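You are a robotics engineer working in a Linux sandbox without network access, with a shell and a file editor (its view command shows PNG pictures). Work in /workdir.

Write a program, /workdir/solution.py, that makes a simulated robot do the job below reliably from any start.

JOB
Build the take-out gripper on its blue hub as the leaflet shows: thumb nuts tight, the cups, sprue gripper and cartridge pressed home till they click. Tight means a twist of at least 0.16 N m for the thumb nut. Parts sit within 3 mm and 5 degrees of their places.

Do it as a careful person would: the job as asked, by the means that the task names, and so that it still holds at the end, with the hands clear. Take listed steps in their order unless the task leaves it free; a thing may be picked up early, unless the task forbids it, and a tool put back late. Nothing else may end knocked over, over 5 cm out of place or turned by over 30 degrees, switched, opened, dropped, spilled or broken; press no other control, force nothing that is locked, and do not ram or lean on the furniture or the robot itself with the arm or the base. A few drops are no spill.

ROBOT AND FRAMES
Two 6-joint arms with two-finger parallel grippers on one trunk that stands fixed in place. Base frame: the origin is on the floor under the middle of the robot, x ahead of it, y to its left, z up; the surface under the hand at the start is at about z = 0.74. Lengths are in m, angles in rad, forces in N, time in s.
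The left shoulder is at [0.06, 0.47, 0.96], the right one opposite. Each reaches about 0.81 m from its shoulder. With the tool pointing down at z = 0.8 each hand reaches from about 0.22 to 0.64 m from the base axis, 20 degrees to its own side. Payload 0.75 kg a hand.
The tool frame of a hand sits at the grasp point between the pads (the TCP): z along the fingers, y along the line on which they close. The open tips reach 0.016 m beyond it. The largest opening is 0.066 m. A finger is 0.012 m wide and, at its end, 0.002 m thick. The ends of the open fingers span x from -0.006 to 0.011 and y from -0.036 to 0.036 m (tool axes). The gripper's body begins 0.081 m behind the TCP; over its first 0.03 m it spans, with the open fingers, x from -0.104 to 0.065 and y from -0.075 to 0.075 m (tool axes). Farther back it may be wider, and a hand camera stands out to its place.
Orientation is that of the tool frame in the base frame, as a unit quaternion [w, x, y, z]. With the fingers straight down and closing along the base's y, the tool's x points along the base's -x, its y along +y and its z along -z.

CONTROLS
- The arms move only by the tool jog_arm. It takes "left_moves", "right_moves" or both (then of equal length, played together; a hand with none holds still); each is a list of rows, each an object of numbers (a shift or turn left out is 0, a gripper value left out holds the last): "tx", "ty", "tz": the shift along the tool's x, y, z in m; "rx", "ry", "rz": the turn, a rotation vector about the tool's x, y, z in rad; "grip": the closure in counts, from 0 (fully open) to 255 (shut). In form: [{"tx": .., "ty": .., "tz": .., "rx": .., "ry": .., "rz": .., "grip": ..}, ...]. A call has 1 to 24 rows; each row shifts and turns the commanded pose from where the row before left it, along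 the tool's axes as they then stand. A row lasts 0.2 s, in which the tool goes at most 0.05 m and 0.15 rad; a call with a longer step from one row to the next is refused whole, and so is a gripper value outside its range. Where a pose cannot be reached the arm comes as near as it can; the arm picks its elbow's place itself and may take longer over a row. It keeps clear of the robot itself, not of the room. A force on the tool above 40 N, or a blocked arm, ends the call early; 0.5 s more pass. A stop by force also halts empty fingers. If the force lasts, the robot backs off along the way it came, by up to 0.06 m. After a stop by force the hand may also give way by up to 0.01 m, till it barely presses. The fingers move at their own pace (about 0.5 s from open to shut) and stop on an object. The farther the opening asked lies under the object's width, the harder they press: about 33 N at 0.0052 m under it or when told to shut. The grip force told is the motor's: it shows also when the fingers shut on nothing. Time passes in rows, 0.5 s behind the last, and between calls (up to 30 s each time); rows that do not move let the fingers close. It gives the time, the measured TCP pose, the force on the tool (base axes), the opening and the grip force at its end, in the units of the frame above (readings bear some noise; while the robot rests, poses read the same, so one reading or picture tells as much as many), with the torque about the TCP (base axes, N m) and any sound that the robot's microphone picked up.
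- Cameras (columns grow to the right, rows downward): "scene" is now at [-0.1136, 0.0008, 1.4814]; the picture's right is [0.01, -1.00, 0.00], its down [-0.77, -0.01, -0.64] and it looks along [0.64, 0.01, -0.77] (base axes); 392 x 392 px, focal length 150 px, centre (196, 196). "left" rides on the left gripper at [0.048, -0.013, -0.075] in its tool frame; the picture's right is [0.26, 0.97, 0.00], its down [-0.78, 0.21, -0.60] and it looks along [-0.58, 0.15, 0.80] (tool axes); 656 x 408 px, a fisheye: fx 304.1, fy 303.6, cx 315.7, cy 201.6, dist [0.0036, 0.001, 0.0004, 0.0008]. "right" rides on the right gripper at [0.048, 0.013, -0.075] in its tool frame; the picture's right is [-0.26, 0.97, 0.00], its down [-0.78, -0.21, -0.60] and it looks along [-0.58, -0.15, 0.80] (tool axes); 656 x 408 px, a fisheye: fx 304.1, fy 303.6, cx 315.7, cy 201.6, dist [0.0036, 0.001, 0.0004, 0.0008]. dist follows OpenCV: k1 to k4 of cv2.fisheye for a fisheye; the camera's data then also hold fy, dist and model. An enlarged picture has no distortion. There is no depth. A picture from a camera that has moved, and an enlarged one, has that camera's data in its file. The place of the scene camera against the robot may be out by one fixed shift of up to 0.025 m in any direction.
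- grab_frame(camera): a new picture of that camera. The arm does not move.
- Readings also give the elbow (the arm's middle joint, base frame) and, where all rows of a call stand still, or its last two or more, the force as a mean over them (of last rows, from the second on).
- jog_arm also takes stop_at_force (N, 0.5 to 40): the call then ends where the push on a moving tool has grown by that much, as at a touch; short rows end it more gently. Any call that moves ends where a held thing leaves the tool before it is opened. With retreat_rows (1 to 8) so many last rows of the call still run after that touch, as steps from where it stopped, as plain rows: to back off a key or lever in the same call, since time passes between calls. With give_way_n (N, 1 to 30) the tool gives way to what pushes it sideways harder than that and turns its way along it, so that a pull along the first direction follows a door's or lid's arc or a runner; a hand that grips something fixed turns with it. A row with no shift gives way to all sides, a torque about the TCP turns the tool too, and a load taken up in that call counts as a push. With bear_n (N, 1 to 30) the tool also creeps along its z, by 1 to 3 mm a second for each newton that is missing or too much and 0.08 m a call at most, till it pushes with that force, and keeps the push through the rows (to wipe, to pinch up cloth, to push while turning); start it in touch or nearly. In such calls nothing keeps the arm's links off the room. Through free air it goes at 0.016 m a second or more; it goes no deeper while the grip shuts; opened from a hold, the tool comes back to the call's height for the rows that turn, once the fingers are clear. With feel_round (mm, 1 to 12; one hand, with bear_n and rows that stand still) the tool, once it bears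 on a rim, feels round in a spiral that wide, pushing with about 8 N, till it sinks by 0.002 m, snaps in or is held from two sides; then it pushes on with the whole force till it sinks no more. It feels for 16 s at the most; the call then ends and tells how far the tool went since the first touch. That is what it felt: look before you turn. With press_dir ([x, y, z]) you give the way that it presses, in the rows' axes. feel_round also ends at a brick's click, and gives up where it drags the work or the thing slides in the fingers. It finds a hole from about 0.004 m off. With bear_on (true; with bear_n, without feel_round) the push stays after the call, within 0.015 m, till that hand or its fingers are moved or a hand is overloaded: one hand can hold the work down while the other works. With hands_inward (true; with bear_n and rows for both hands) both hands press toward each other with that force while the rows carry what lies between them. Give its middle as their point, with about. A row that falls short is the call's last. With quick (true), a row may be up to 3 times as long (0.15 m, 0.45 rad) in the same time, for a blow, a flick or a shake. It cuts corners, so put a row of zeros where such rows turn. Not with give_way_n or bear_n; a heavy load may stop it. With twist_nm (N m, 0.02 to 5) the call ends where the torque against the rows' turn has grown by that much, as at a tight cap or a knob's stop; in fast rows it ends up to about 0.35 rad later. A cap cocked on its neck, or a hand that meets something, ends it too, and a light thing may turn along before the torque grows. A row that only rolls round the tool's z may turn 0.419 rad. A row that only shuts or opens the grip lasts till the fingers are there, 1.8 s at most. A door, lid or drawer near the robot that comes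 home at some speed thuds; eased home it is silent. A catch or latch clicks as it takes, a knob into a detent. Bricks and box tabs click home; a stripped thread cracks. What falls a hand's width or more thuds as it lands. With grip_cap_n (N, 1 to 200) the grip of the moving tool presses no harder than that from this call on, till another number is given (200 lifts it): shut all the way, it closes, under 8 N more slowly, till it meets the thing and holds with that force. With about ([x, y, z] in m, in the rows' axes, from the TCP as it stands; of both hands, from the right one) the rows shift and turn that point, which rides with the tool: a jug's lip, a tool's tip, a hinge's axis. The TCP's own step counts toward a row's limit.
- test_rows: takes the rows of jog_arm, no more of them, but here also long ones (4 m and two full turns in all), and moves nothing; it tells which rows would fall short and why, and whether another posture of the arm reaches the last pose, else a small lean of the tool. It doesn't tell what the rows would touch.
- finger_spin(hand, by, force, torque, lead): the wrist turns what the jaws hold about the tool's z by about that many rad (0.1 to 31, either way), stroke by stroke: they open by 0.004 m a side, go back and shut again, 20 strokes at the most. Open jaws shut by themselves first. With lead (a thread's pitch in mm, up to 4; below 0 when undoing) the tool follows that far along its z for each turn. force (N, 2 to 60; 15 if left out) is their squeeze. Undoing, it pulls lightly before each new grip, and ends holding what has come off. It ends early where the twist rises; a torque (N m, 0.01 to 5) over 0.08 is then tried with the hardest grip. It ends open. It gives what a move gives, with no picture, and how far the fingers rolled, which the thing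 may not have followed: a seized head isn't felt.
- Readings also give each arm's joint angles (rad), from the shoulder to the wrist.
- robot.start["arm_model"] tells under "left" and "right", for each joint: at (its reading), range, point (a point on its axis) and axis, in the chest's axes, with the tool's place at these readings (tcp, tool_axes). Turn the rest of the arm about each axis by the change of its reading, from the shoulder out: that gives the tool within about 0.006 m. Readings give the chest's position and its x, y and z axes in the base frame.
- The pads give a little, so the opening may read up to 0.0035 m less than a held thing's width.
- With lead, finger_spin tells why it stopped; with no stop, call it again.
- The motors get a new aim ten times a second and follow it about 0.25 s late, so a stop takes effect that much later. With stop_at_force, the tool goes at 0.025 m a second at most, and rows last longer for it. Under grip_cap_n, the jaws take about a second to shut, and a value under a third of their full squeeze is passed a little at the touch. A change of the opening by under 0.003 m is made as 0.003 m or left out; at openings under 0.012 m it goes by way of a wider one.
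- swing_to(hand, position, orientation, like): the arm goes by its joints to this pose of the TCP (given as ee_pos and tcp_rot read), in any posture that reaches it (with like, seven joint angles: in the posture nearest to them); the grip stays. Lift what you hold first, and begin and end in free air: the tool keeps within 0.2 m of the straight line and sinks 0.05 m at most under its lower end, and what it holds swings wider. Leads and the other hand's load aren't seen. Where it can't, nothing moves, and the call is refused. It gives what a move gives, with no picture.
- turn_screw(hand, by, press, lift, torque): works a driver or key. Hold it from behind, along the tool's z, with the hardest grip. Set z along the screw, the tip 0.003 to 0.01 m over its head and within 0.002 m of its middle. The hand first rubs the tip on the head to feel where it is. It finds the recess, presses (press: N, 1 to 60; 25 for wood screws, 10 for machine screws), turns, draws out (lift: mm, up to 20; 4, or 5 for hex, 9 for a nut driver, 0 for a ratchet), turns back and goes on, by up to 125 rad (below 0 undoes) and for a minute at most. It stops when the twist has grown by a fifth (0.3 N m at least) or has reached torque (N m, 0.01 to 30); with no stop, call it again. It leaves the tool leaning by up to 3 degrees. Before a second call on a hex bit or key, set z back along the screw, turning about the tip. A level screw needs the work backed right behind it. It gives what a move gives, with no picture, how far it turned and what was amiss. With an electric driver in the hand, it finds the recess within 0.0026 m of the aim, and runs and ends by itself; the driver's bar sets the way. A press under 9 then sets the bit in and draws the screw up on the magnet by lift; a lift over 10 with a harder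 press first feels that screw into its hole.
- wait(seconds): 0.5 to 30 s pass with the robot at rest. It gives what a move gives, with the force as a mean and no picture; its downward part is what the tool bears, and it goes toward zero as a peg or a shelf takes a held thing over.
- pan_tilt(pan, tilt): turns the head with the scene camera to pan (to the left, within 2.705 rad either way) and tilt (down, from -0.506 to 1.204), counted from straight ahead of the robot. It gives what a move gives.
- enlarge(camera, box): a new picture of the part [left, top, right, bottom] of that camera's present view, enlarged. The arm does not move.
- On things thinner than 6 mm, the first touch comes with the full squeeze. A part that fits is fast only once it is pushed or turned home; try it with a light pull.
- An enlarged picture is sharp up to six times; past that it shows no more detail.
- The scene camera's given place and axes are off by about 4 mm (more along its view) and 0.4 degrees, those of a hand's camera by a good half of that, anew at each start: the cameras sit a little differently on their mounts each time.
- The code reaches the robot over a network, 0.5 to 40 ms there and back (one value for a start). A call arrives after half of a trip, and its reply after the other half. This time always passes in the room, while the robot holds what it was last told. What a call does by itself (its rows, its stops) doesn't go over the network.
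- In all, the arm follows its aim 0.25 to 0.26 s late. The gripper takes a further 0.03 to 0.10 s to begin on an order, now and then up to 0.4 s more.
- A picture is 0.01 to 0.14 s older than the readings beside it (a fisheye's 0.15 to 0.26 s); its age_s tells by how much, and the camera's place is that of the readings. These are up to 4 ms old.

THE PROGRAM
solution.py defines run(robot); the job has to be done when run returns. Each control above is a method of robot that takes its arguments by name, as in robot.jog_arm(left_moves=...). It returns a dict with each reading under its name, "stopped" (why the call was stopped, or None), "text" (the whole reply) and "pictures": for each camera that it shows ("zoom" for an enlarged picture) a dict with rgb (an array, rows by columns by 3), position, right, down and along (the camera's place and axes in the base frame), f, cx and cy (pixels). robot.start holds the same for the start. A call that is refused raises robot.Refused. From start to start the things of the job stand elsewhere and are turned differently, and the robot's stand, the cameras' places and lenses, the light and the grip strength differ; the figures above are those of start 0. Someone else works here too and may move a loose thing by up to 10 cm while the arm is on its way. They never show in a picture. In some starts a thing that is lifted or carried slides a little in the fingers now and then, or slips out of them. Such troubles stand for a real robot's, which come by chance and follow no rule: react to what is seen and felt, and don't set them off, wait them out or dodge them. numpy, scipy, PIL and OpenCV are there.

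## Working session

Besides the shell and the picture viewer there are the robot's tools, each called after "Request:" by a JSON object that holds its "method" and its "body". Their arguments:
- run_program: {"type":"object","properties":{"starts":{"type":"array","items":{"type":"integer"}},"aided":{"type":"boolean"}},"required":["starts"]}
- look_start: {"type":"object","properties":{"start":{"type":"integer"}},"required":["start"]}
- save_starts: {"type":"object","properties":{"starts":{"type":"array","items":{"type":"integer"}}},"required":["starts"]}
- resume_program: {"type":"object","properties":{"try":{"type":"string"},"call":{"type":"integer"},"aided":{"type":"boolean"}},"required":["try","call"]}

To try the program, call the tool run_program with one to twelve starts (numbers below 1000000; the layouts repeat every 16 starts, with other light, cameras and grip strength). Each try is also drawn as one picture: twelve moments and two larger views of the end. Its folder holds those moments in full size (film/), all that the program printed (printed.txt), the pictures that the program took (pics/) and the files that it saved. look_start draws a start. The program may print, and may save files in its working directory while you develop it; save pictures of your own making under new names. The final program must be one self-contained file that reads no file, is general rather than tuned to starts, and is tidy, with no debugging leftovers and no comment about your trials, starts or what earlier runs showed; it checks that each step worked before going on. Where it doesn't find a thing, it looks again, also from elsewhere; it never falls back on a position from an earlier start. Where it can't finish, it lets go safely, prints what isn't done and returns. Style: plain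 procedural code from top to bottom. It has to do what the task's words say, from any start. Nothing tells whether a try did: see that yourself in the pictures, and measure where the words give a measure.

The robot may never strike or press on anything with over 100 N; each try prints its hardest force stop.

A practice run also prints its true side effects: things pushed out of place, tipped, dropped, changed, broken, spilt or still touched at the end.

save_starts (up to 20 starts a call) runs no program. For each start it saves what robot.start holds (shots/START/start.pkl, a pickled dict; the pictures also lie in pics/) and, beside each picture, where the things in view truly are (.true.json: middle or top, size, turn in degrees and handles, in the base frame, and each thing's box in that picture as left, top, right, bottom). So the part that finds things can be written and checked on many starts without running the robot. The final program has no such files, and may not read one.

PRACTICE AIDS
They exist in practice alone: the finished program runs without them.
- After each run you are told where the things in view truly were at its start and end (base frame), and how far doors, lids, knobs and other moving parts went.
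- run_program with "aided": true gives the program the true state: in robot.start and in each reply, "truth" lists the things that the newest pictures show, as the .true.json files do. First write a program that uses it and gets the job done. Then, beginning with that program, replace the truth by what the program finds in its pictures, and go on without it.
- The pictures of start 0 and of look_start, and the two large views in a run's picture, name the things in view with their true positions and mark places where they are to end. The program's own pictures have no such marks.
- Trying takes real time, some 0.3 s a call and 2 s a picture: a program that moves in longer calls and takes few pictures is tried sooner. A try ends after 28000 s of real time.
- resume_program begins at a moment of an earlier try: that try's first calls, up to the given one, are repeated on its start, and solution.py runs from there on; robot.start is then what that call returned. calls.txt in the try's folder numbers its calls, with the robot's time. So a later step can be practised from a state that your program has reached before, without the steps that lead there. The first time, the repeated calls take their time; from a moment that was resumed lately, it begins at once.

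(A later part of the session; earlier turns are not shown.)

Request:
{"method": "run_program", "body": {"starts": [5,6,7,10,11,12,14,34,35,36,41,45], "aided": true}}

```text
start 5: the program ran to its end; ended at 1641 s after 1307 calls; force stops 0; side effects: none; picture: runs/029_start5/film.png
truly, at the start (base frame, m): cup rail middle [0.522, 0.172, 0.771], turned -102.0 degrees; cup rail middle [0.612, 0.065, 0.771], turned -78.0 degrees; thumb nut middle [0.374, 0.056, 0.747], turned -102.0 degrees; suction cup middle [0.51, -0.218, 0.763], turned -113.0 degrees; suction cup middle [0.485, -0.277, 0.763], turned -113.0 degrees; thumb nut middle [0.476, 0.037, 0.747], turned -105.0 degrees; suction cup middle [0.569, -0.243, 0.763], turned -113.0 degrees; suction cup middle [0.544, -0.302, 0.763], turned -113.0 degrees; sprue gripper middle [0.344, -0.224, 0.78], turned -72.0 degrees; vacuum cartridge middle [0.365, -0.288, 0.771], turned -72.0 degrees; parts block middle [0.355, -0.256, 0.749], turned -72.0 degrees; peg board middle [0.527, -0.26, 0.748], turned -113.0 degrees
truly, at the end (base frame, m): cup rail middle [0.557, -0.065, 0.837], turned -91.0 degrees; cup rail middle [0.473, -0.065, 0.837], turned -90.0 degrees; thumb nut middle [0.557, -0.065, 0.833], turned -108.0 degrees; suction cup middle [0.473, -0.021, 0.876], turned -92.0 degrees; suction cup middle [0.473, -0.108, 0.876], turned -92.0 degrees; thumb nut middle [0.473, -0.065, 0.833], turned -131.0 degrees; suction cup middle [0.557, -0.022, 0.876], turned -62.0 degrees; suction cup middle [0.557, -0.109, 0.876], turned -103.0 degrees; sprue gripper middle [0.515, -0.065, 0.828], turned -90.0 degrees; vacuum cartridge middle [0.607, -0.065, 0.819], turned 7.0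 degrees; parts block middle [0.355, -0.255, 0.749], turned -71.0 degrees; scrap tray middle [0.525, 0.44, 0.755], turned -90.0 degrees; filter middle [0.485, 0.565, 0.771], turned -90.0 degrees; filter block middle [0.485, 0.565, 0.749], turned -90.0 degrees; peg board middle [0.528, -0.261, 0.748], turned -113.0 degrees
[609] Trying again: the thumb nut is not where it was.
[1307] The take-out gripper is built.

start 6: the program ran to its end; ended at 1708 s after 1307 calls; force stops 0; side effects: none; picture: runs/029_start6/film.png
truly, at the start (base frame, m): cup rail middle [0.503, 0.13, 0.771], turned -92.0 degrees; cup rail middle [0.668, 0.081, 0.771], turned -118.0 degrees; thumb nut middle [0.344, 0.132, 0.747], turned -102.0 degrees; suction cup middle [0.547, -0.226, 0.763], turned -90.0 degrees; suction cup middle [0.547, -0.29, 0.763], turned -90.0 degrees; thumb nut middle [0.443, 0.088, 0.747], turned -80.0 degrees; suction cup middle [0.611, -0.226, 0.763], turned -90.0 degrees; suction cup middle [0.611, -0.29, 0.763], turned -90.0 degrees; sprue gripper middle [0.346, -0.192, 0.78], turned -107.0 degrees; vacuum cartridge middle [0.326, -0.257, 0.771], turned -107.0 degrees; parts block middle [0.336, -0.225, 0.749], turned -107.0 degrees; peg board middle [0.579, -0.258, 0.748], turned -90.0 degrees
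truly, at the end (base frame, m): cup rail middle [0.557, -0.066, 0.837], turned -91.0 degrees; cup rail middle [0.473, -0.064, 0.837], turned -90.0 degrees; thumb nut middle [0.557, -0.065, 0.833], turned -105.0 degrees; suction cup middle [0.473, -0.108, 0.876], turned -83.0 degrees; suction cup middle [0.473, -0.021, 0.876], turned -59.0 degrees; thumb nut middle [0.473, -0.065, 0.833], turned -146.0 degrees; suction cup middle [0.557, -0.022, 0.876], turned -99.0 degrees; suction cup middle [0.557, -0.109, 0.876], turned -70.0 degrees; sprue gripper middle [0.515, -0.065, 0.828], turned -90.0 degrees; vacuum cartridge middle [0.607, -0.065, 0.819], turned -176.0 degrees; parts block middle [0.334, -0.226, 0.749], turned -107.0 degrees; filter middle [0.485, 0.565, 0.771], turned -90.0 degrees; scrap tray middle [0.525, 0.44, 0.755], turned -90.0 degrees; filter block middle [0.485, 0.565, 0.749], turned -90.0 degrees; peg board middle [0.578, -0.255, 0.748], turned -91.0 degrees
[1307] The take-out gripper is built.

start 7: the program ran to its end; ended at 1784 s after 1483 calls; force stops 0; side effects: none; picture: runs/029_start7/film.png
truly, at the start (base frame, m): cup rail middle [0.537, 0.129, 0.771], turned -105.0 degrees; cup rail middle [0.657, 0.116, 0.771], turned -101.0 degrees; thumb nut middle [0.412, 0.097, 0.747], turned -62.0 degrees; suction cup middle [0.504, -0.291, 0.763], turned -70.0 degrees; suction cup middle [0.526, -0.352, 0.763], turned -70.0 degrees; thumb nut middle [0.546, 0.032, 0.747], turned -102.0 degrees; suction cup middle [0.565, -0.27, 0.763], turned -70.0 degrees; suction cup middle [0.586, -0.33, 0.763], turned -70.0 degrees; sprue gripper middle [0.402, -0.226, 0.78], turned -107.0 degrees; vacuum cartridge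 middle [0.383, -0.291, 0.771], turned -107.0 degrees; parts block middle [0.392, -0.258, 0.749], turned -107.0 degrees; peg board middle [0.545, -0.311, 0.748], turned -70.0 degrees
truly, at the end (base frame, m): cup rail middle [0.557, -0.065, 0.837], turned -89.0 degrees; cup rail middle [0.473, -0.064, 0.837], turned -90.0 degrees; thumb nut middle [0.557, -0.065, 0.833], turned -50.0 degrees; suction cup middle [0.473, -0.108, 0.876], turned -50.0 degrees; suction cup middle [0.557, -0.108, 0.876], turned -50.0 degrees; thumb nut middle [0.473, -0.065, 0.833], turned -114.0 degrees; suction cup middle [0.557, -0.021, 0.876], turned -80.0 degrees; suction cup middle [0.473, -0.021, 0.876], turned -40.0 degrees; sprue gripper middle [0.515, -0.065, 0.828], turned -90.0 degrees; vacuum cartridge middle [0.607, -0.065, 0.819], turned -171.0 degrees; parts block middle [0.392, -0.258, 0.749], turned -105.0 degrees; filter middle [0.485, 0.565, 0.771], turned -90.0 degrees; scrap tray middle [0.525, 0.44, 0.755], turned -90.0 degrees; filter block middle [0.485, 0.565, 0.749], turned -90.0 degrees; peg board middle [0.544, -0.311, 0.748], turned -70.0 degrees; clogged filter middle [0.615, 0.565, 0.765], turned -90.0 degrees
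[1483] The take-out gripper is built.

start 10: the program ran to its end; ended at 1749 s after 1382 calls; force stops 1, the hardest at 56 N; side effects: none; picture: runs/029_start10/film.png
truly, at the start (base frame, m): cup rail middle [0.519, 0.171, 0.771], turned -104.0 degrees; cup rail middle [0.638, 0.063, 0.771], turned -117.0 degrees; thumb nut middle [0.391, 0.087, 0.747], turned -90.0 degrees; suction cup middle [0.506, -0.303, 0.763], turned -53.0 degrees; suction cup middle [0.544, -0.354, 0.763], turned -53.0 degrees; thumb nut middle [0.495, 0.059, 0.747], turned -125.0 degrees; suction cup middle [0.557, -0.265, 0.763], turned -53.0 degrees; suction cup middle [0.595, -0.316, 0.763], turned -53.0 degrees; sprue gripper middle [0.344, -0.195, 0.78], turned -61.0 degrees; vacuum cartridge middle [0.377, -0.255, 0.771], turned -61.0 degrees; parts block middle [0.361, -0.225, 0.749], turned -61.0 degrees; peg board middle [0.551, -0.31, 0.748], turned -53.0 degrees
truly, at the end (base frame, m): 
[1021] Trying again: the suction cup did not click.
[1219] Trying again: the suction cup is not where it was.
[1237] Trying again: the suction cup is not where it was.
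[1255] Trying again: the suction cup is not where it was.
[1273] Trying again: the suction cup is not where it was.
[1291] Trying again: the suction cup is not where it was.
[1309] Trying again: the suction cup is not where it was.
[1327] Trying again: the suction cup is not where it was.
[1343] Trying again: the right hand was stopped: stopped in row 16 (right hand): the force on the tool passed its limit at 56 N (the readings are from after the stop); the commanded pose is now the measured one.
[1361] Trying again: the suction cup is not where it was.
[1379] Trying again: the suction cup is not where it was.
[1382] Stopped: the suction cup could not be fitted. Not done: suction cup, sprue gripper, vacuum cartridge.

start 11: the program ran to its end; ended at 799 s after 501 calls; force stops 0; side effects: none; picture: runs/029_start11/film.png
truly, at the start (base frame, m): cup rail middle [0.51, 0.091, 0.771], turned -84.0 degrees; cup rail middle [0.616, 0.019, 0.771], turned -90.0 degrees; thumb nut middle [0.338, 0.078, 0.747], turned -66.0 degrees; suction cup middle [0.47, -0.197, 0.763], turned -85.0 degrees; suction cup middle [0.476, -0.261, 0.763], turned -85.0 degrees; thumb nut middle [0.45, 0.098, 0.747], turned -123.0 degrees; suction cup middle [0.539, -0.255, 0.763], turned -85.0 degrees; sprue gripper middle [0.341, -0.208, 0.78], turned -88.0 degrees; vacuum cartridge middle [0.343, -0.276, 0.771], turned -88.0 degrees; parts block middle [0.342, -0.242, 0.749], turned -88.0 degrees; peg board middle [0.504, -0.226, 0.748], turned -85.0 degrees
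truly, at the end (base frame, m): cup rail middle [0.557, -0.065, 0.837], turned -90.0 degrees; cup rail middle [0.613, 0.034, 0.75], turned -134.0 degrees; thumb nut middle [0.338, 0.078, 0.747], turned -66.0 degrees; suction cup middle [0.47, -0.197, 0.763], turned -85.0 degrees; suction cup middle [0.476, -0.261, 0.763], turned -85.0 degrees; thumb nut middle [0.45, 0.098, 0.747], turned -123.0 degrees; suction cup middle [0.533, -0.191, 0.763], turned -85.0 degrees; suction cup middle [0.539, -0.255, 0.763], turned -85.0 degrees; sprue gripper middle [0.341, -0.208, 0.78], turned -88.0 degrees; vacuum cartridge middle [0.343, -0.276, 0.771], turned -88.0 degrees; parts block middle [0.342, -0.242, 0.749], turned -88.0 degrees; filter middle [0.485, 0.565, 0.771], turned -90.0 degrees; scrap tray middle [0.525, 0.44, 0.755], turned -90.0 degrees; filter block middle [0.485, 0.565, 0.749], turned -90.0 degrees; peg board middle [0.504, -0.226, 0.748], turned -85.0 degrees; clogged filter middle [0.615, 0.565, 0.765], turned -90.0 degrees
[200] Trying again: the left hand was stopped: stopped in row 9 (left hand): the arm was blocked; the commanded pose is now the measured one.
[206] While setting it back: the left hand was stopped: stopped in row 6 (left hand): the held thing left the tool; the commanded pose is now the measured one.
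[244] Trying again: no loose cup rail was found.
[265] Trying again: the cup rail is not where it was.
[301] Trying again: no loose cup rail was found.
[334] Trying again: no loose cup rail was found.
[367] Trying again: no loose cup rail was found.
[400] Trying again: no loose cup rail was found.
[433] Trying again: no loose cup rail was found.
[466] Trying again: no loose cup rail was found.
[499] Trying again: no loose cup rail was found.
[501] Stopped: the cup rail could not be fitted. Not done: cup rail, thumb nut, thumb nut, suction cup, suction cup, suction cup, suction cup, sprue gripper, vacuum cartridge.

start 12: the program ran to its end; ended at 1647 s after 1343 calls; force stops 1, the hardest at 40 N; side effects: none; picture: runs/029_start12/film.png
truly, at the start (base frame, m): cup rail middle [0.537, 0.135, 0.771], turned -96.0 degrees; cup rail middle [0.616, 0.133, 0.771], turned -92.0 degrees; thumb nut middle [0.48, 0.184, 0.747], turned -74.0 degrees; suction cup middle [0.543, -0.195, 0.763], turned -104.0 degrees; suction cup middle [0.527, -0.257, 0.763], turned -104.0 degrees; thumb nut middle [0.38, 0.04, 0.747], turned -58.0 degrees; suction cup middle [0.605, -0.211, 0.763], turned -104.0 degrees; suction cup middle [0.589, -0.273, 0.763], turned -104.0 degrees; sprue gripper middle [0.359, -0.115, 0.78], turned -81.0 degrees; vacuum cartridge middle [0.369, -0.182, 0.771], turned -81.0 degrees; parts block middle [0.364, -0.149, 0.749], turned -81.0 degrees; peg board middle [0.566, -0.234, 0.748], turned -104.0 degrees
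truly, at the end (base frame, m): cup rail middle [0.557, -0.065, 0.837], turned -90.0 degrees; cup rail middle [0.473, -0.064, 0.837], turned -89.0 degrees; thumb nut middle [0.473, -0.065, 0.833], turned -138.0 degrees; suction cup middle [0.473, -0.021, 0.876], turned -83.0 degrees; suction cup middle [0.473, -0.108, 0.876], turned -84.0 degrees; thumb nut middle [0.557, -0.065, 0.833], turned -58.0 degrees; suction cup middle [0.557, -0.022, 0.876], turned -64.0 degrees; suction cup middle [0.557, -0.109, 0.876], turned -95.0 degrees; sprue gripper middle [0.515, -0.065, 0.828], turned -90.0 degrees; vacuum cartridge middle [0.607, -0.065, 0.819], turned -38.0 degrees; scrap tray middle [0.525, 0.44, 0.755], turned -90.0 degrees; parts block middle [0.365, -0.148, 0.749], turned -81.0 degrees; filter block middle [0.485, 0.565, 0.749], turned -90.0 degrees; peg board middle [0.567, -0.235, 0.748], turned -105.0 degrees
[1343] The take-out gripper is built.

start 14: the program ran to its end; ended at 1946 s after 1360 calls; force stops 0; side effects: none; picture: runs/029_start14/film.png
truly, at the start (base frame, m): cup rail middle [0.498, 0.121, 0.771], turned -90.0 degrees; cup rail middle [0.587, 0.087, 0.771], turned -95.0 degrees; thumb nut middle [0.559, 0.195, 0.747], turned -65.0 degrees; suction cup middle [0.515, -0.299, 0.763], turned -73.0 degrees; suction cup middle [0.534, -0.36, 0.763], turned -73.0 degrees; thumb nut middle [0.342, -0.007, 0.747], turned -112.0 degrees; suction cup middle [0.577, -0.28, 0.763], turned -73.0 degrees; suction cup middle [0.595, -0.341, 0.763], turned -73.0 degrees; sprue gripper middle [0.432, -0.208, 0.78], turned -101.0 degrees; vacuum cartridge middle [0.419, -0.275, 0.771], turned -101.0 degrees; parts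 block middle [0.425, -0.241, 0.749], turned -101.0 degrees; peg board middle [0.555, -0.32, 0.748], turned -73.0 degrees; gripper leaflet middle [0.757, 0.052, 0.873], turned -93.0 degrees
truly, at the end (base frame, m): cup rail middle [0.557, -0.065, 0.837], turned -90.0 degrees; cup rail middle [0.473, -0.065, 0.837], turned -90.0 degrees; thumb nut middle [0.473, -0.065, 0.833], turned -130.0 degrees; suction cup middle [0.473, -0.108, 0.876], turned -58.0 degrees; suction cup middle [0.557, -0.108, 0.876], turned -54.0 degrees; thumb nut middle [0.557, -0.065, 0.833], turned 144.0 degrees; suction cup middle [0.557, -0.021, 0.876], turned -83.0 degrees; suction cup middle [0.473, -0.021, 0.876], turned -45.0 degrees; sprue gripper middle [0.384, -0.193, 0.75], turned -158.0 degrees; vacuum cartridge middle [0.419, -0.276, 0.771], turned -103.0 degrees; parts block middle [0.427, -0.243, 0.749], turned -103.0 degrees; scrap tray middle [0.525, 0.44, 0.755], turned -90.0 degrees; filter middle [0.485, 0.565, 0.771], turned -90.0 degrees; filter block middle [0.485, 0.565, 0.749], turned -90.0 degrees; peg board middle [0.553, -0.323, 0.748], turned -75.0 degrees
[1070] Trying again: the right hand cannot reach its next pose.
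[1110] Trying again: no loose sprue gripper was found.
[1141] Trying again: no loose sprue gripper was found.
[1172] Trying again: no loose sprue gripper was found.
[1203] Trying again: no loose sprue gripper was found.
[1234] Trying again: no loose sprue gripper was found.
[1265] Trying again: no loose sprue gripper was found.
[1296] Trying again: no loose sprue gripper was found.
[1327] Trying again: no loose sprue gripper was found.
[1358] Trying again: no loose sprue gripper was found.
[1360] Stopped: the sprue gripper could not be fitted. Not done: sprue gripper, vacuum cartridge.

start 34: the program ran to its end; ended at 1699 s after 1338 calls; force stops 0; side effects: none; picture: runs/029_start34/film.png
truly, at the start (base frame, m): cup rail middle [0.527, 0.109, 0.771], turned -92.0 degrees; cup rail middle [0.574, 0.119, 0.771], turned -96.0 degrees; thumb nut middle [0.563, 0.216, 0.747], turned -123.0 degrees; suction cup middle [0.529, -0.275, 0.763], turned -89.0 degrees; suction cup middle [0.53, -0.339, 0.763], turned -89.0 degrees; thumb nut middle [0.35, 0.025, 0.747], turned -60.0 degrees; suction cup middle [0.593, -0.275, 0.763], turned -89.0 degrees; suction cup middle [0.593, -0.339, 0.763], turned -89.0 degrees; sprue gripper middle [0.391, -0.199, 0.78], turned -77.0 degrees; vacuum cartridge middle [0.407, -0.265, 0.771], turned -77.0 degrees; parts block middle [0.399, -0.232, 0.749], turned -77.0 degrees; peg board middle [0.561, -0.307, 0.748], turned -89.0 degrees
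truly, at the end (base frame, m): cup rail middle [0.557, -0.066, 0.837], turned -90.0 degrees; cup rail middle [0.473, -0.065, 0.837], turned -90.0 degrees; thumb nut middle [0.473, -0.065, 0.833], turned 163.0 degrees; suction cup middle [0.473, -0.022, 0.876], turned -59.0 degrees; suction cup middle [0.557, -0.109, 0.876], turned -70.0 degrees; thumb nut middle [0.557, -0.065, 0.833], turned -66.0 degrees; suction cup middle [0.557, -0.022, 0.876], turned -99.0 degrees; suction cup middle [0.473, -0.109, 0.876], turned -61.0 degrees; sprue gripper middle [0.515, -0.065, 0.828], turned -90.0 degrees; vacuum cartridge middle [0.607, -0.065, 0.819], turned -129.0 degrees; parts block middle [0.398, -0.232, 0.749], turned -77.0 degrees; filter middle [0.485, 0.565, 0.771], turned -90.0 degrees; scrap tray middle [0.525, 0.44, 0.755], turned -90.0 degrees; filter block middle [0.485, 0.565, 0.749], turned -90.0 degrees; peg board middle [0.558, -0.306, 0.748], turned -90.0 degrees
[1338] The take-out gripper is built.

start 35: the program ran to its end; ended at 1798 s after 1425 calls; force stops 0; side effects: none; picture: runs/029_start35/film.png
truly, at the start (base frame, m): cup rail middle [0.539, 0.147, 0.771], turned -100.0 degrees; cup rail middle [0.591, 0.136, 0.771], turned -96.0 degrees; thumb nut middle [0.383, 0.169, 0.747], turned -113.0 degrees; suction cup middle [0.588, -0.274, 0.763], turned -66.0 degrees; suction cup middle [0.614, -0.332, 0.763], turned -66.0 degrees; thumb nut middle [0.399, -0.003, 0.747], turned -121.0 degrees; suction cup middle [0.646, -0.248, 0.763], turned -66.0 degrees; suction cup middle [0.672, -0.306, 0.763], turned -66.0 degrees; sprue gripper middle [0.424, -0.145, 0.78], turned -74.0 degrees; vacuum cartridge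 middle [0.443, -0.211, 0.771], turned -74.0 degrees; parts block middle [0.434, -0.178, 0.749], turned -74.0 degrees; peg board middle [0.63, -0.29, 0.748], turned -66.0 degrees; gripper leaflet middle [0.737, 0.023, 0.873], turned -92.0 degrees
truly, at the end (base frame, m): cup rail middle [0.557, -0.065, 0.837], turned -89.0 degrees; cup rail middle [0.473, -0.065, 0.837], turned -90.0 degrees; thumb nut middle [0.473, -0.065, 0.833], turned -152.0 degrees; suction cup middle [0.557, -0.109, 0.876], turned -56.0 degrees; suction cup middle [0.473, -0.021, 0.876], turned -38.0 degrees; thumb nut middle [0.557, -0.065, 0.833], turned -127.0 degrees; suction cup middle [0.557, -0.022, 0.876], turned -46.0 degrees; suction cup middle [0.473, -0.108, 0.876], turned -36.0 degrees; sprue gripper middle [0.515, -0.065, 0.828], turned -90.0 degrees; vacuum cartridge middle [0.607, -0.065, 0.819], turned -16.0 degrees; filter middle [0.485, 0.565, 0.771], turned -90.0 degrees; scrap tray middle [0.525, 0.44, 0.755], turned -90.0 degrees; filter block middle [0.485, 0.565, 0.749], turned -90.0 degrees; parts block middle [0.434, -0.178, 0.749], turned -74.0 degrees; clogged filter middle [0.615, 0.565, 0.765], turned -90.0 degrees; peg board middle [0.63, -0.291, 0.748], turned -66.0 degrees
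[1425] The take-out gripper is built.

start 36: the program ran to its end; ended at 1699 s after 1393 calls; force stops 0; side effects: none; picture: runs/029_start36/film.png
truly, at the start (base frame, m): cup rail middle [0.504, 0.171, 0.771], turned -85.0 degrees; cup rail middle [0.65, 0.051, 0.771], turned -81.0 degrees; thumb nut middle [0.581, 0.197, 0.747], turned -119.0 degrees; suction cup middle [0.498, -0.277, 0.763], turned -63.0 degrees; suction cup middle [0.527, -0.334, 0.763], turned -63.0 degrees; thumb nut middle [0.441, 0.133, 0.747], turned -128.0 degrees; suction cup middle [0.555, -0.247, 0.763], turned -63.0 degrees; suction cup middle [0.584, -0.305, 0.763], turned -63.0 degrees; sprue gripper middle [0.378, -0.165, 0.78], turned -106.0 degrees; vacuum cartridge middle [0.359, -0.23, 0.771], turned -106.0 degrees; parts block middle [0.368, -0.198, 0.749], turned -106.0 degrees; peg board middle [0.541, -0.291, 0.748], turned -63.0 degrees
truly, at the end (base frame, m): cup rail middle [0.557, -0.066, 0.837], turned -91.0 degrees; cup rail middle [0.473, -0.065, 0.837], turned -90.0 degrees; thumb nut middle [0.557, -0.065, 0.833], turned -156.0 degrees; suction cup middle [0.557, -0.109, 0.876], turned -52.0 degrees; suction cup middle [0.473, -0.109, 0.876], turned -42.0 degrees; thumb nut middle [0.473, -0.065, 0.833], turned -176.0 degrees; suction cup middle [0.473, -0.022, 0.876], turned -32.0 degrees; suction cup middle [0.557, -0.022, 0.876], turned -2.0 degrees; sprue gripper middle [0.515, -0.065, 0.828], turned -90.0 degrees; vacuum cartridge middle [0.607, -0.065, 0.819], turned -38.0 degrees; parts block middle [0.368, -0.199, 0.749], turned -105.0 degrees; filter middle [0.485, 0.565, 0.771], turned -90.0 degrees; scrap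 tray middle [0.525, 0.44, 0.755], turned -90.0 degrees; filter block middle [0.485, 0.565, 0.749], turned -90.0 degrees; peg board middle [0.542, -0.289, 0.748], turned -63.0 degrees; clogged filter middle [0.615, 0.565, 0.765], turned -90.0 degrees
[1393] The take-out gripper is built.

start 41: the program ran to its end; ended at 1818 s after 1473 calls; force stops 0; side effects: none; picture: runs/029_start41/film.png
truly, at the start (base frame, m): cup rail middle [0.532, 0.111, 0.771], turned -111.0 degrees; cup rail middle [0.617, 0.146, 0.771], turned -102.0 degrees; thumb nut middle [0.392, 0.114, 0.747], turned -57.0 degrees; suction cup middle [0.54, -0.211, 0.763], turned -122.0 degrees; suction cup middle [0.506, -0.265, 0.763], turned -122.0 degrees; thumb nut middle [0.466, 0.13, 0.747], turned -57.0 degrees; suction cup middle [0.594, -0.244, 0.763], turned -122.0 degrees; suction cup middle [0.56, -0.299, 0.763], turned -122.0 degrees; sprue gripper middle [0.38, -0.183, 0.78], turned -118.0 degrees; vacuum cartridge middle [0.348, -0.243, 0.771], turned -118.0 degrees; parts block middle [0.364, -0.213, 0.749], turned -118.0 degrees; peg board middle [0.55, -0.255, 0.748], turned -122.0 degrees
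truly, at the end (base frame, m): cup rail middle [0.557, -0.066, 0.837], turned -89.0 degrees; cup rail middle [0.473, -0.065, 0.837], turned -90.0 degrees; thumb nut middle [0.557, -0.065, 0.833], turned -138.0 degrees; suction cup middle [0.473, -0.022, 0.876], turned -102.0 degrees; suction cup middle [0.473, -0.109, 0.876], turned -104.0 degrees; thumb nut middle [0.473, -0.065, 0.833], turned -95.0 degrees; suction cup middle [0.557, -0.022, 0.876], turned -132.0 degrees; suction cup middle [0.557, -0.109, 0.876], turned -111.0 degrees; sprue gripper middle [0.515, -0.065, 0.828], turned -90.0 degrees; vacuum cartridge middle [0.607, -0.065, 0.819], turned -38.0 degrees; parts block middle [0.363, -0.215, 0.749], turned -118.0 degrees; scrap tray middle [0.525, 0.44, 0.755], turned -90.0 degrees; filter block middle [0.485, 0.565, 0.749], turned -90.0 degrees; peg board middle [0.55, -0.255, 0.748], turned -123.0 degrees; clogged filter middle [0.615, 0.565, 0.765], turned -90.0 degrees
[1473] The take-out gripper is built.

start 45: the program ran to its end; ended at 1661 s after 1318 calls; force stops 0; side effects: none; picture: runs/029_start45/film.png
truly, at the start (base frame, m): cup rail middle [0.533, 0.111, 0.771], turned -87.0 degrees; cup rail middle [0.588, 0.175, 0.771], turned -98.0 degrees; thumb nut middle [0.413, 0.111, 0.747], turned -58.0 degrees; suction cup middle [0.535, -0.262, 0.763], turned -110.0 degrees; suction cup middle [0.513, -0.322, 0.763], turned -110.0 degrees; thumb nut middle [0.366, -0.009, 0.747], turned -105.0 degrees; suction cup middle [0.595, -0.284, 0.763], turned -110.0 degrees; suction cup middle [0.573, -0.345, 0.763], turned -110.0 degrees; sprue gripper middle [0.395, -0.227, 0.78], turned -120.0 degrees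; vacuum cartridge middle [0.362, -0.286, 0.771], turned -120.0 degrees; parts block middle [0.378, -0.256, 0.749], turned -120.0 degrees; peg board middle [0.554, -0.303, 0.748], turned -110.0 degrees
truly, at the end (base frame, m): cup rail middle [0.557, -0.066, 0.837], turned -91.0 degrees; cup rail middle [0.473, -0.066, 0.837], turned -90.0 degrees; thumb nut middle [0.473, -0.065, 0.833], turned -112.0 degrees; suction cup middle [0.473, -0.022, 0.876], turned -80.0 degrees; suction cup middle [0.557, -0.109, 0.876], turned -90.0 degrees; thumb nut middle [0.557, -0.065, 0.833], turned -112.0 degrees; suction cup middle [0.557, -0.022, 0.876], turned -61.0 degrees; suction cup middle [0.473, -0.109, 0.876], turned -81.0 degrees; sprue gripper middle [0.515, -0.065, 0.828], turned -90.0 degrees; vacuum cartridge middle [0.607, -0.065, 0.819], turned -172.0 degrees; parts block middle [0.378, -0.257, 0.749], turned -119.0 degrees; scrap tray middle [0.525, 0.44, 0.755], turned -90.0 degrees; filter block middle [0.485, 0.565, 0.749], turned -90.0 degrees; peg board middle [0.55, -0.303, 0.748], turned -110.0 degrees; clogged filter middle [0.615, 0.565, 0.765], turned -90.0 degrees
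[521] Trying again: the fingers missed the thumb nut on its stud.
[1318] The take-out gripper is built.
```

```bash
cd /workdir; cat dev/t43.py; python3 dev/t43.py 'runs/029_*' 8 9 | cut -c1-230
```

```text
import re,glob,sys
import numpy as np
def nums(s): return [float(v) for v in re.findall(r'-?\d+\.\d*',s)]
for step in map(int,sys.argv[2:]):
  print('STEP',step)
  for d in sorted(glob.glob(sys.argv[1])):
    t=open(d+'/dbg.txt').read()
    if 'CHECKPOINT %d'%step not in t: continue
    t=t.split('CHECKPOINT %d'%step)[1].split('CHECKPOINT')[0]
    out=[];ns=0;sunk=[]
    for l in t.split('\n'):
        if ' steer ' in l: ns+=1
        elif ' sunk ' in l: sunk.append(nums(l))
        elif l.startswith('  tried'):
            v=nums(l); out.append('%s(%.1f,%.1f|%.1f,%.1f,%.1f s%d k%d)'%('OK' if 'True' in l else 'x',v[0],v[1],v[3],v[4],v[5],ns-1,len(sunk))); ns=0;sunk=[]
        elif l.startswith('AGAIN'): out.append('//')
        elif l.startswith('SAY') and 'no loose' not in l: out.append('SAY')
    print(d[9:].ljust(8),' '.join(out))
STEP 8
start12  OK(0.0,-0.4|-1.3,0.4,-4.9 s-1 k2) // OK(-0.1,-0.1|-0.1,-0.2,-2.5 s-1 k1) // OK(-0.3,-0.8|-1.3,0.9,-5.7 s-1 k2) // OK(0.4,-0.7|-0.5,-1.4,-9.0 s-1 k2)
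start14  x(0.0,-0.4|0.3,0.2,0.1 s-1 k2) OK(0.0,-0.6|-1.3,-0.3,-5.0 s-1 k2) // OK(-0.4,-0.0|-1.5,-0.8,-6.7 s-1 k1) // OK(0.1,-0.6|-4.0,-1.0,-2.3 s-1 k1) // SAY SAY
start34  OK(0.0,-0.4|0.0,-0.7,-4.4 s-1 k2) // OK(0.2,0.0|-2.0,-0.8,-8.3 s-1 k2) // x(0.6,-0.2|2.9,1.5,-0.8 s-1 k2) OK(0.0,-0.4|-1.3,-0.2,-3.9 s-1 k1) // OK(0.2,-1.3|-2.2,-0.8,-6.5 s-1 k2)
start35  OK(0.0,-0.4|-1.0,-1.1,-6.6 s-1 k3) // OK(-0.6,-0.3|-1.3,-0.6,-4.3 s-1 k2) // OK(-0.1,-0.6|-1.2,-1.6,-5.8 s-1 k1) // x(-0.1,0.1|0.9,2.4,-0.5 s-1 k2) x(0.0,-0.4|1.2,0.5,-1.5 s-1 k4) OK(0.0,-0.4|-0.9,-1.7,-4.0 s-1 k1)
start36  OK(0.0,-0.4|0.2,0.2,-3.7 s-1 k2) // OK(0.9,-0.1|1.6,-1.0,-3.3 s-1 k1) // OK(1.0,-0.7|0.2,0.1,-2.4 s-1 k1) // x(-0.0,-0.6|-0.2,-1.2,0.2 s-1 k2) OK(0.2,-0.4|0.1,-0.4,-4.7 s-1 k2)
start41  OK(0.0,-0.4|-0.5,-1.3,-5.2 s-1 k2) // OK(0.3,-1.2|-0.6,-0.1,-4.0 s-1 k2) // x(-0.2,-0.8|0.3,-1.7,0.5 s-1 k2) x(0.0,-0.4|1.9,2.4,0.7 s-1 k2) x(0.0,-0.4|0.3,1.4,0.5 s-1 k2) x(0.0,-0.4|1.8,2.8,0.1 s-1 k2) OK(0.0,-0.4|-1.6,-0
start45  OK(0.0,-0.4|-0.2,-0.6,-3.6 s-1 k2) // OK(0.6,-0.7|-0.9,-0.5,-3.6 s-1 k1) // OK(0.1,-0.3|-2.8,-1.1,-7.0 s-1 k1) // x(1.2,-0.5|2.1,-1.1,0.7 s-1 k2) OK(0.0,-0.4|0.0,0.7,-2.8 s-1 k1)
start5   OK(0.0,-0.4|-0.5,-0.7,-3.4 s-1 k1) // OK(-0.1,-1.3|-0.2,-0.1,-4.0 s-1 k1) // OK(0.3,-0.6|-2.0,-0.6,-4.2 s-1 k1) // OK(0.3,-0.3|-0.6,0.1,-6.7 s-1 k2)
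start6   OK(0.0,-0.4|0.1,-1.1,-6.7 s-1 k2) // OK(0.6,0.0|-0.0,-0.1,-3.7 s-1 k2) // x(0.8,-0.8|3.8,2.2,-0.3 s-1 k2) OK(0.0,-0.4|-1.0,-1.1,-8.8 s-1 k2) // OK(-0.0,0.3|-1.4,-0.8,-3.7 s-1 k1)
start7   OK(0.0,-0.4|0.3,0.1,-5.1 s-1 k2) // x(0.5,0.2|2.3,-0.2,-1.5 s-1 k4) x(0.0,-0.4|0.8,-0.8,-0.2 s-1 k2) x(0.0,-0.4|3.2,0.6,0.4 s-1 k2) OK(0.0,-0.4|-2.2,-1.9,-5.3 s-1 k1) // OK(0.1,-0.4|-0.6,-0.1,-6.3 s-1 k2) // x(0.4,-0.8|0.
STEP 9
start12  OK(0.6,-0.6|1.1,0.3,-5.7 s-1 k2) // x(2.0,1.1|8.0,4.6,2.9 s-1 k4) OK(0.6,-0.6|0.5,-0.9,-4.5 s-1 k2) // OK(0.8,-0.6|0.2,-1.4,-6.3 s-1 k2) // OK(0.9,-0.2|-0.2,0.2,-4.2 s-1 k1) SAY
start34  OK(0.6,-0.6|-0.6,-0.6,-9.8 s-1 k3) // OK(0.1,0.2|-0.2,-0.5,-7.8 s-1 k2) // OK(0.4,-1.2|1.2,1.0,-6.5 s-1 k3) // OK(-0.1,-0.5|-0.1,0.3,-6.1 s-1 k2) SAY
start35  OK(0.6,-0.6|0.1,-1.0,-11.1 s-1 k4) // OK(1.1,-0.2|-0.1,-0.2,-5.1 s-1 k2) // x(0.9,-0.1|3.3,1.6,-2.6 s-1 k4) OK(0.6,-0.6|0.7,-1.1,-8.9 s-1 k3) // OK(-0.3,0.0|-1.1,-1.1,-6.1 s-1 k1) SAY
start36  OK(0.6,-0.6|1.5,0.4,-3.3 s-1 k3) // OK(0.4,-0.6|1.2,0.3,-5.1 s-1 k2) // x(0.9,1.9|4.4,3.6,-1.8 s-1 k4) x(0.6,-0.6|2.0,0.6,-2.0 s-1 k4) OK(0.6,-0.6|0.8,-0.5,-8.0 s-1 k3) // x(-0.2,0.1|-1.4,-0.1,-1.2 s-1 k2) x(0.6,-0.6|0.9,
start41  OK(0.6,-0.6|1.4,-1.2,-3.9 s-1 k2) // OK(0.3,-0.4|-0.1,-0.9,-4.1 s-1 k2) // x(1.0,0.5|2.7,2.1,-2.2 s-1 k4) OK(0.6,-0.6|0.6,-0.7,-7.6 s-1 k3) // OK(0.6,0.3|-0.4,-0.5,-3.3 s-1 k1) SAY
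start45  OK(0.6,-0.6|1.1,-0.0,-3.7 s-1 k3) // OK(0.6,-0.4|1.0,-0.5,-4.7 s-1 k2) // OK(0.1,0.7|1.0,0.5,-5.0 s-1 k2) // OK(0.9,-1.5|0.8,-0.7,-6.1 s-1 k3) SAY
start5   x(0.6,-0.6|0.8,-0.8,1.3 s-1 k2) x(0.4,-0.4|0.9,-1.1,1.4 s-1 k2) OK(0.4,-0.2|1.7,0.1,-5.2 s-1 k2) // OK(0.5,-0.5|2.1,0.6,-4.3 s-1 k2) // OK(-0.7,1.0|1.1,0.0,-3.5 s-1 k2) // OK(0.7,0.0|2.1,-0.6,-7.9 s-1 k4) SAY
start6   OK(0.6,-0.6|-0.8,-0.9,-3.4 s-1 k2) // OK(1.9,-0.8|3.1,0.0,-3.6 s-1 k2) // OK(1.2,-1.0|1.3,-1.1,-3.7 s-1 k1) // OK(0.3,-0.9|0.4,-0.8,-3.2 s-1 k2) SAY
start7   OK(0.6,-0.6|-0.3,-1.6,-9.4 s-1 k3) // OK(0.0,-1.6|0.6,-0.6,-7.5 s-1 k3) // x(0.3,-1.2|2.1,-0.7,1.4 s-1 k2) OK(0.6,-0.6|-0.7,-1.2,-8.7 s-1 k3) // OK(0.4,-1.0|0.1,-2.6,-6.4 s-1 k2) SAY
```

```bash
cd /workdir && grep -v glide runs/029_start11/dbg.txt | awk '/CHECKPOINT 1/,/\[244\]/' | cut -c1-230 | head -50; echo ======; grep -v glide runs/029_start14/dbg.txt | awk '/CHECKPOINT 8/,/\[1110\]/' | cut -c1-200 | head -90
```

```text
CHECKPOINT 1 167 None real 275 cpu 35
  [179] survey 14
plan cup rail [(-997.0, True), (np.float64(4.4), False), (np.float64(-3.5), False)] left m3.6 c5.7 y44 t36 h-9>-30 start [0.1  0.08] goal [-0.22  0.02  0.  ]
  [185] locate cup rail 0.96 [ 0.01  2.08 -2.29  0.    0.   -0.29]
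  [189] locate cup rail 0.93 [-0.68 -0.14 -0.17  0.    0.   -0.03]
closed 0.0133 32.1 [-1.07 -0.42 -0.94] [ 4.41 -3.42  1.33]
lifted 0.0133 32.5 [-0.4  0.4  0. ]
     free 0.90 [ 2.4   0.12  1.38 -0.14  0.69  0.32]
  [198] grip cup rail 0.90 [ 2.4   0.12  1.38 -0.14  0.69  0.32]
   [199] jog_arm stopped: stopped in row 9 (left hand): the arm was blocked; the commanded pose is now the measured one
SAY [200] Trying again: the left hand was stopped: stopped in row 9 (left hand): the arm was blocked; the commanded pose is now the measured one.
     free 0.04 [-3.97 -0.17 -1.43 -0.   -0.75 -0.63]
  [204] grip cup rail 0.04 [-3.97 -0.17 -1.43 -0.   -0.75 -0.63]
   [205] jog_arm stopped: stopped in row 6 (left hand): the held thing left the tool; the commanded pose is now the measured one
SAY [206] While setting it back: the left hand was stopped: stopped in row 6 (left hand): the held thing left the tool; the commanded pose is now the measured one.
  lost cup rail 0.06 [97.35 78.81 -2.46  0.    0.    8.03]
  [222] survey 13
  [226] survey 13
  [232] survey 13
  [238] survey 13
  [244] survey 13
======
CHECKPOINT 8 975 None real 1430 cpu 77
  [985] survey 14
plan sprue gripper [(np.float64(6.7), True)] right m3.7 c3.4 y0 t12 h-14>-0 start [-0.08 -0.14] goal [0.   0.   0.07]
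  [990] locate sprue gripper 0.89 [ 0.92  0.42 -0.03  0.    0.    2.44]
  [994] locate sprue gripper 0.86 [ 0.15 -0.19  0.02  0.    0.    0.09]
closed 0.0192 32.4 [ 1.51  0.37 -0.48] [-1.   -0.6  -0.05]
lifted 0.0192 33.6 [ 0.1 -0.2 -2.9]
     free 0.91 [-0.21  0.4   0.17  0.49 -0.07  0.25]
  [1001] grip sprue gripper 0.91 [-0.21  0.4   0.17  0.49 -0.07  0.25]
     free 0.86 [-0.09 -0.46 -0.36  0.26 -0.4   0.45]
  [1005] grip sprue gripper 0.86 [-0.09 -0.46 -0.36  0.26 -0.4   0.45]
     free 0.82 [ 0.71 -0.13  0.44 -0.19 -0.18 -0.52]
  [1008] grip sprue gripper 0.82 [ 0.71 -0.13  0.44 -0.19 -0.18 -0.52]
  hover [-0.19 -0.12  0.48] [ 0.28 -0.16  0.35]
     sunk [0.29 0.22 0.08] [-0.4 -0.6  6.5]
     sunk [0.29 0.22 0.08] [1.4 1.1 6.8]
  tried sprue gripper [ 0.  -0.4  0. ] landed [0.29 0.22 0.08] False
     free 0.86 [ 0.05  0.49 -0.01 -0.75 -1.09  0.05]
  [1024] grip sprue gripper 0.86 [ 0.05  0.49 -0.01 -0.75 -1.09  0.05]
  hover [0.71 0.02 4.49] [ 0.63 -0.97 -0.08]
     sunk [-0.06 -0.   -1.27] [1.4 1.9 3.3]
     sunk [-1.34 -0.31 -5.  ] [-3.5 -3.1 -0.9]
  tried sprue gripper [ 0.  -0.6  0. ] landed [-1.34 -0.31 -5.  ] True
AGAIN
     free 0.86 [-0.11  0.16 -0.46 -0.11 -0.2   0.1 ]
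  [1032] grip sprue gripper 0.86 [-0.11  0.16 -0.46 -0.11 -0.2   0.1 ]
     free 0.88 [-0.54 -0.62 -0.09  0.07 -0.15  0.07]
  [1035] grip sprue gripper 0.88 [-0.54 -0.62 -0.09  0.07 -0.15  0.07]
  hover [-0.67 -0.78 -8.94] [0.11 0.12 0.22]
     sunk [-1.5  -0.76 -6.67] [ 2.3  2.4 -3.1]
  tried sprue gripper [-0.38 -0.02  0.  ] landed [-1.5  -0.76 -6.67] True
AGAIN
     free 0.86 [-0.4  -0.1   0.61 -0.57 -1.86  0.36]
  [1051] grip sprue gripper 0.86 [-0.4  -0.1   0.61 -0.57 -1.86  0.36]
     free 0.89 [ 0.26  0.45 -0.7  -0.08 -0.07 -0.49]
  [1054] grip sprue gripper 0.89 [ 0.26  0.45 -0.7  -0.08 -0.07 -0.49]
  hover [-2.04 -0.5  -8.09] [0.22 0.54 0.4 ]
     sunk [-4.   -1.03 -2.3 ] [ 3.2  4.1 -1.3]
  tried sprue gripper [ 0.08 -0.58  0.  ] landed [-4.   -1.03 -2.3 ] True
AGAIN
     free 0.83 [-1.35 -0.71  0.75 -1.04 -6.46  0.1 ]
  [1070] grip sprue gripper 0.83 [-1.35 -0.71  0.75 -1.04 -6.46  0.1 ]
SAY [1070] Trying again: the right hand cannot reach its next pose.
     free 0.89 [ 1.56  1.09  0.55  0.21  0.09 -0.32]
  [1074] grip sprue gripper 0.89 [ 1.56  1.09  0.55  0.21  0.09 -0.32]
down [ 5.85  0.51  9.58  0.7  -0.8  -0.59] [-0.7 -0.4 16.3]
  lost sprue gripper 0.00 [ -76.72 -143.58   17.99    0.      0.    -11.04]
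  [1088] survey 13
  [1092] survey 13
  [1098] survey 13
  [1104] survey 13
  [1110] survey 13
```

```bash
cd /workdir && cat runs/029_start14/dbg.txt | awk '/CHECKPOINT 8/,/\[1070\]/' | grep -v "free 0" | sed 's/  */ /g' | cut -c1-170 | head -90
```

```text
CHECKPOINT 8 975 None real 1430 cpu 77
 glide [-3.8 -2.5 -0.23 4.62 1.3 -6.9 ] -> [-0.46 1.69 0.52 -3.32 1.45 1.12] bias [ 2.43 1.58 0.36 0.44 1.94 -3.87]
 [985] survey 14
plan sprue gripper [(np.float64(6.7), True)] right m3.7 c3.4 y0 t12 h-14>-0 start [-0.08 -0.14] goal [0. 0. 0.07]
 glide [ 0.25 -0.21 -3.97 -2.57 2.15 -1.17] -> [ 0.14 -0.2 -4.38 0.72 7.23 0.93] bias [ 2.3 2.09 0.36 -2.43 2.38 -3.54]
 [990] locate sprue gripper 0.89 [ 0.92 0.42 -0.03 0. 0. 2.44]
 glide [ 3.77 0.51 -3.16 -1.51 2.75 -2.98] -> [-2.68 2.3 -0.32 1.28 1.96 -6.19] bias [-0.51 -0.39 -0.95 -2.22 4.18 -3.11]
 [994] locate sprue gripper 0.86 [ 0.15 -0.19 0.02 0. 0. 0.09]
 glide [-2.28 1.16 -0.48 1.71 2.16 -8.17] -> [-0.31 1.92 -1.9 1.48 -2.07 0.83] bias [ 2.3 0.3 -1.05 -0.7 4.77 -4.91]
closed 0.0192 32.4 [ 1.51 0.37 -0.48] [-1. -0.6 -0.05]
 glide [ 0.32 -2.01 -1.73 0.09 -0.88 -2.08] -> [-0.63 1.31 -0.38 4.68 1.52 -0.9 ] bias [-1.46 2.09 -1.62 -1.68 0.52 -4.66]
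lifted 0.0192 33.6 [ 0.1 -0.2 -2.9]
 [1001] grip sprue gripper 0.91 [-0.21 0.4 0.17 0.49 -0.07 0.25]
 glide [ -1.47 -0.03 -17.37 1.63 13.81 -3.48] -> [-1.29 -2.49 -5.66 2.84 4.42 -4. ] bias [ 2.2 2.48 -1.73 -0.26 4. -4.93]
 [1005] grip sprue gripper 0.86 [-0.09 -0.46 -0.36 0.26 -0.4 0.45]
 glide [ -1.64 7.32 20.68 7.24 -22.01 -7.8 ] -> [ 0.08 3.52 -3.42 -0.61 2.59 5.99] bias [ 1.82 0.87 -0.71 0.59 0.98 -6.12]
 [1008] grip sprue gripper 0.82 [ 0.71 -0.13 0.44 -0.19 -0.18 -0.52]
 glide [ 0. 0. 0. 0. -5.87 0. ] -> [-0.14 0.12 0.84 -0.4 -3.44 -0.5 ] bias [ 1.85 2.48 -3.43 -1.68 2.28 -3.12]
 glide [0.27 0. 0. 0. 2.8 0. ] -> [-0.38 0.32 0.13 0.64 -4.81 0.05] bias [ 1.85 2.48 -3.43 -1.68 5.32 -3.12]
 glide [0. 0. 0. 0. 4.7 0. ] -> [ -0.04 -0.85 14.99 0.04 -10.34 -0.06] bias [ 1.85 2.48 -3.43 -1.68 1.95 -3.12]
 glide [ 0. 0. 0. 0. -1.16 0. ] -> [-0.46 0.23 -3.68 0.97 0.71 0.6 ] bias [ 1.85 2.48 -3.43 -1.68 -0.14 -3.12]
 glide [0. 0. 0. 0. 2.1 0. ] -> [ 0.87 -0.06 12.37 -1.05 -10.91 -0.53] bias [ 1.85 2.48 -3.43 -1.68 -2.25 -3.12]
 glide [-0.45 0. 0. 0. 1.43 0. ] -> [-0.04 -0.89 -3.06 1.89 7.61 0.01] bias [ 1.85 2.48 -3.43 -1.68 -6.45 -3.12]
 glide [-0.76 0. 0. 0. -5.31 0. ] -> [-0.66 -0.18 -9.03 0.04 12.12 1.54] bias [ 1.83 2.48 -3.43 -1.68 0.36 -3.12]
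 glide [ 0.69 0. 0. 0. -5.14 0. ] -> [-0.6 -0.59 1.55 -0.82 -5.92 -1.35] bias [-1.65 2.48 -3.43 -1.68 4.56 -3.12]
 glide [0.97 0. 0. 0. 4.7 0. ] -> [ 0.25 -0.68 -0.01 1.5 9.71 -1.69] bias [-2.42 2.48 -3.43 -1.68 -2.25 -3.12]
 glide [-0.87 0. 0. 0. -9.79 0. ] -> [ 0.98 -0.34 0.5 -0.96 -0.1 -0.41] bias [ 1.36 2.48 -3.43 -1.68 0.42 -3.12]
 hover [-0.19 -0.12 0.48] [ 0.28 -0.16 0.35]
 sunk [0.29 0.22 0.08] [-0.4 -0.6 6.5]
 sunk [0.29 0.22 0.08] [1.4 1.1 6.8]
 tried sprue gripper [ 0. -0.4 0. ] landed [0.29 0.22 0.08] False
 glide [ 0.78 17.62 -32.81 -1.32 33.82 3. ] -> [ 0.56 0.31 -0.74 -0.18 2.48 2.67] bias [-2.25 2.63 -3.43 -1.68 1.95 1.53]
 [1024] grip sprue gripper 0.86 [ 0.05 0.49 -0.01 -0.75 -1.09 0.05]
 glide [-1.06 0. 0. 0. 0. 0. ] -> [-0.13 -0.23 0.4 0.09 0.27 -0.57] bias [ 2.4 2.48 -3.8 -1.77 0.35 -3.12]
 hover [0.71 0.02 4.49] [ 0.63 -0.97 -0.08]
 sunk [-0.06 -0. -1.27] [1.4 1.9 3.3]
 sunk [-1.34 -0.31 -5. ] [-3.5 -3.1 -0.9]
 tried sprue gripper [ 0. -0.6 0. ] landed [-1.34 -0.31 -5. ] True
AGAIN
 glide [ 1.15 1.39 -3.27 -0.13 0.4 2.97] -> [ 0.61 8.35 -11.43 -0.21 8.26 0.3 ] bias [-1.97 2.79 -3.8 -1.77 3.19 2.86]
 [1032] grip sprue gripper 0.86 [-0.11 0.16 -0.46 -0.11 -0.2 0.1 ]
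 glide [ -1.65 25.65 -31.58 2.39 21.9 -6.23] -> [-0.14 -6.77 12.85 -0.61 -7.8 -0.93] bias [ 2.31 4.59 -5.6 0.29 4.99 -3.12]
 [1035] grip sprue gripper 0.88 [-0.54 -0.62 -0.09 0.07 -0.15 0.07]
 glide [ 2.69 0. 0. 0. -6.12 0. ] -> [-0.2 3.92 3.54 0.32 -8.01 -0.69] bias [-1.78 2.48 -2.6 -1.77 0.35 -3.59]
 glide [0. 0. 0. 0. 5.4 0. ] -> [ 0.12 -0.18 14.19 -1.63 -11.82 0.16] bias [ 2.24 2.48 -2.6 -1.77 1.99 -3.59]
 glide [0.58 0. 0. 0. 1.67 0. ] -> [ 0.15 1.01 10.43 -0.21 -10.11 0.35] bias [-1.92 2.48 -2.6 -1.77 -2.21 -3.59]
 glide [0. 0. 0. 0. 2.68 0. ] -> [ 0.74 -0.94 -7.11 2.03 10.77 0.26] bias [ 2.24 2.48 -2.6 -1.77 -6.41 -3.59]
 glide [-1.73 0. 0. 0. -5.7 0. ] -> [ 1.69 -2.15 -0.82 -0.03 8.88 -0.3 ] bias [ 2.24 2.48 -2.6 -1.77 -3.85 -3.59]
 glide [-1.67 0. 0. 0. -8.32 0. ] -> [ 1.06 1.36 9.45 0.84 -5.4 1.78] bias [ 3.78 2.48 -2.6 -1.77 0.35 -3.59]
 glide [-1.5 0. 0. 0. -1.32 0. ] -> [ 0.18 0.45 -1.57 1.77 3.48 -0.91] bias [ 4.52 2.48 -2.6 -1.77 -3.44 -3.59]
 glide [-0.93 0. 0. 0. -2.42 0. ] -> [ 1.12 -0.67 1.04 0.19 1.91 1.1 ] bias [ 4.64 2.48 -2.6 -1.77 -1. -3.59]
 glide [-1.23 0. 0. 0. -2.63 0. ] -> [1.23 0. 0. 0. 2.63 0. ] bias [ 5.78 2.48 -2.6 -1.77 0.69 -3.59]
 glide [-1.23 0. 0. 0. -2.63 0. ] -> [ -2.06 0.74 11.42 3.31 -14.78 -2.39] bias [ 6.99 2.48 -2.6 -1.77 2.88 -3.59]
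 hover [-0.67 -0.78 -8.94] [0.11 0.12 0.22]
 sunk [-1.5 -0.76 -6.67] [ 2.3 2.4 -3.1]
 tried sprue gripper [-0.38 -0.02 0. ] landed [-1.5 -0.76 -6.67] True
AGAIN
 glide [-1.38 5.25 -1.97 -0.23 2.59 7.54] -> [-4.28 -0.44 3.11 2.28 1.01 -1.85] bias [ 5.55 1.59 -2.6 -1.77 -2.21 2.95]
 [1051] grip sprue gripper 0.86 [-0.4 -0.1 0.61 -0.57 -1.86 0.36]
 glide [ -0.63 95.13 -171.91 15.48 119.41 -21.63] -> [-3.25 4.86 -6.94 2.1 8.35 -0.5 ] bias [ 4.26 1.46 -1.66 -0.02 -1.9 -3.59]
 [1054] grip sprue gripper 0.89 [ 0.26 0.45 -0.7 -0.08 -0.07 -0.49]
 glide [ 1.75 0. 0. 0. -8.36 0. ] -> [ 0.42 2.32 12.01 -0.63 -9.19 -0.54] bias [-1.82 2.48 -4.66 -1.77 -1.32 -3.84]
 glide [0. 0. 0. 0. 1.63 0. ] -> [ 0.55 -5.48 20.67 1.72 -15.77 -0.48] bias [ 2.64 2.48 -4.66 -1.77 1.1 -3.84]
 glide [-1.43 0. 0. 0. 2.73 0. ] -> [ 1.64 -0.55 1.59 0.05 -0.91 0.07] bias [ 2.64 2.48 -4.66 -1.77 -3.1 -3.84]
 glide [-1.67 0. 0. 0. 0. 0. ] -> [ 1.64 -0.83 1.89 0.04 -1.44 0.07] bias [ 4.14 2.48 -4.66 -1.77 -5.52 -3.84]
 glide [-1.66 0. 0. 0. 0. 0. ] -> [ 1.66 -0.13 -0.03 -0.01 0.08 -0.01] bias [ 5.64 2.48 -4.66 -1.77 -5.52 -3.84]
 glide [-1.66 0. 0. 0. 0. 0. ] -> [ 1.03 1.33 5.18 1.77 -5.43 1.17] bias [ 7.15 2.48 -4.66 -1.77 -5.52 -3.84]
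 glide [-1.83 0. 0. 0. 2.29 0. ] -> [ 1.39 -2.02 11.9 0.17 -11.61 4.1 ] bias [ 7.87 2.48 -4.66 -1.77 -3.74 -3.84]
 glide [-1.52 0. 0. 0. 4.18 0. ] -> [ 0.52 -0.33 0.58 2.59 -4.91 0.5 ] bias [ 9.19 2.48 -4.66 -1.77 -7.94 -3.84]
 glide [-1.68 0. 0. 0. 4.53 0. ] -> [ 1.71 -7.64 15.13 -0.12 -13.72 -0.22] bias [ 9.56 2.48 -4.66 -1.77 -11.72 -3.84]
 glide [-1.66 0. 0. 0. 3.84 0. ] -> [ 1.79 -8.77 17.99 1.59 -14.36 1.85] bias [ 11.1 2.48 -4.66 -1.77 -12. -3.84]
 hover [-2.04 -0.5 -8.09] [0.22 0.54 0.4 ]
 sunk [-4. -1.03 -2.3 ] [ 3.2 4.1 -1.3]
 tried sprue gripper [ 0.08 -0.58 0. ] landed [-4. -1.03 -2.3 ] True
AGAIN
 glide [-0.71 6.47 -8.19 -1.81 -7.16 -0.15] -> [-10.83 4.34 -7.72 -1.33 11.66 0.2 ] bias [12. 3.89 -4.66 -1.77 -5.52 -3.84]
 [1070] grip sprue gripper 0.83 [-1.35 -0.71 0.75 -1.04 -6.46 0.1 ]
```

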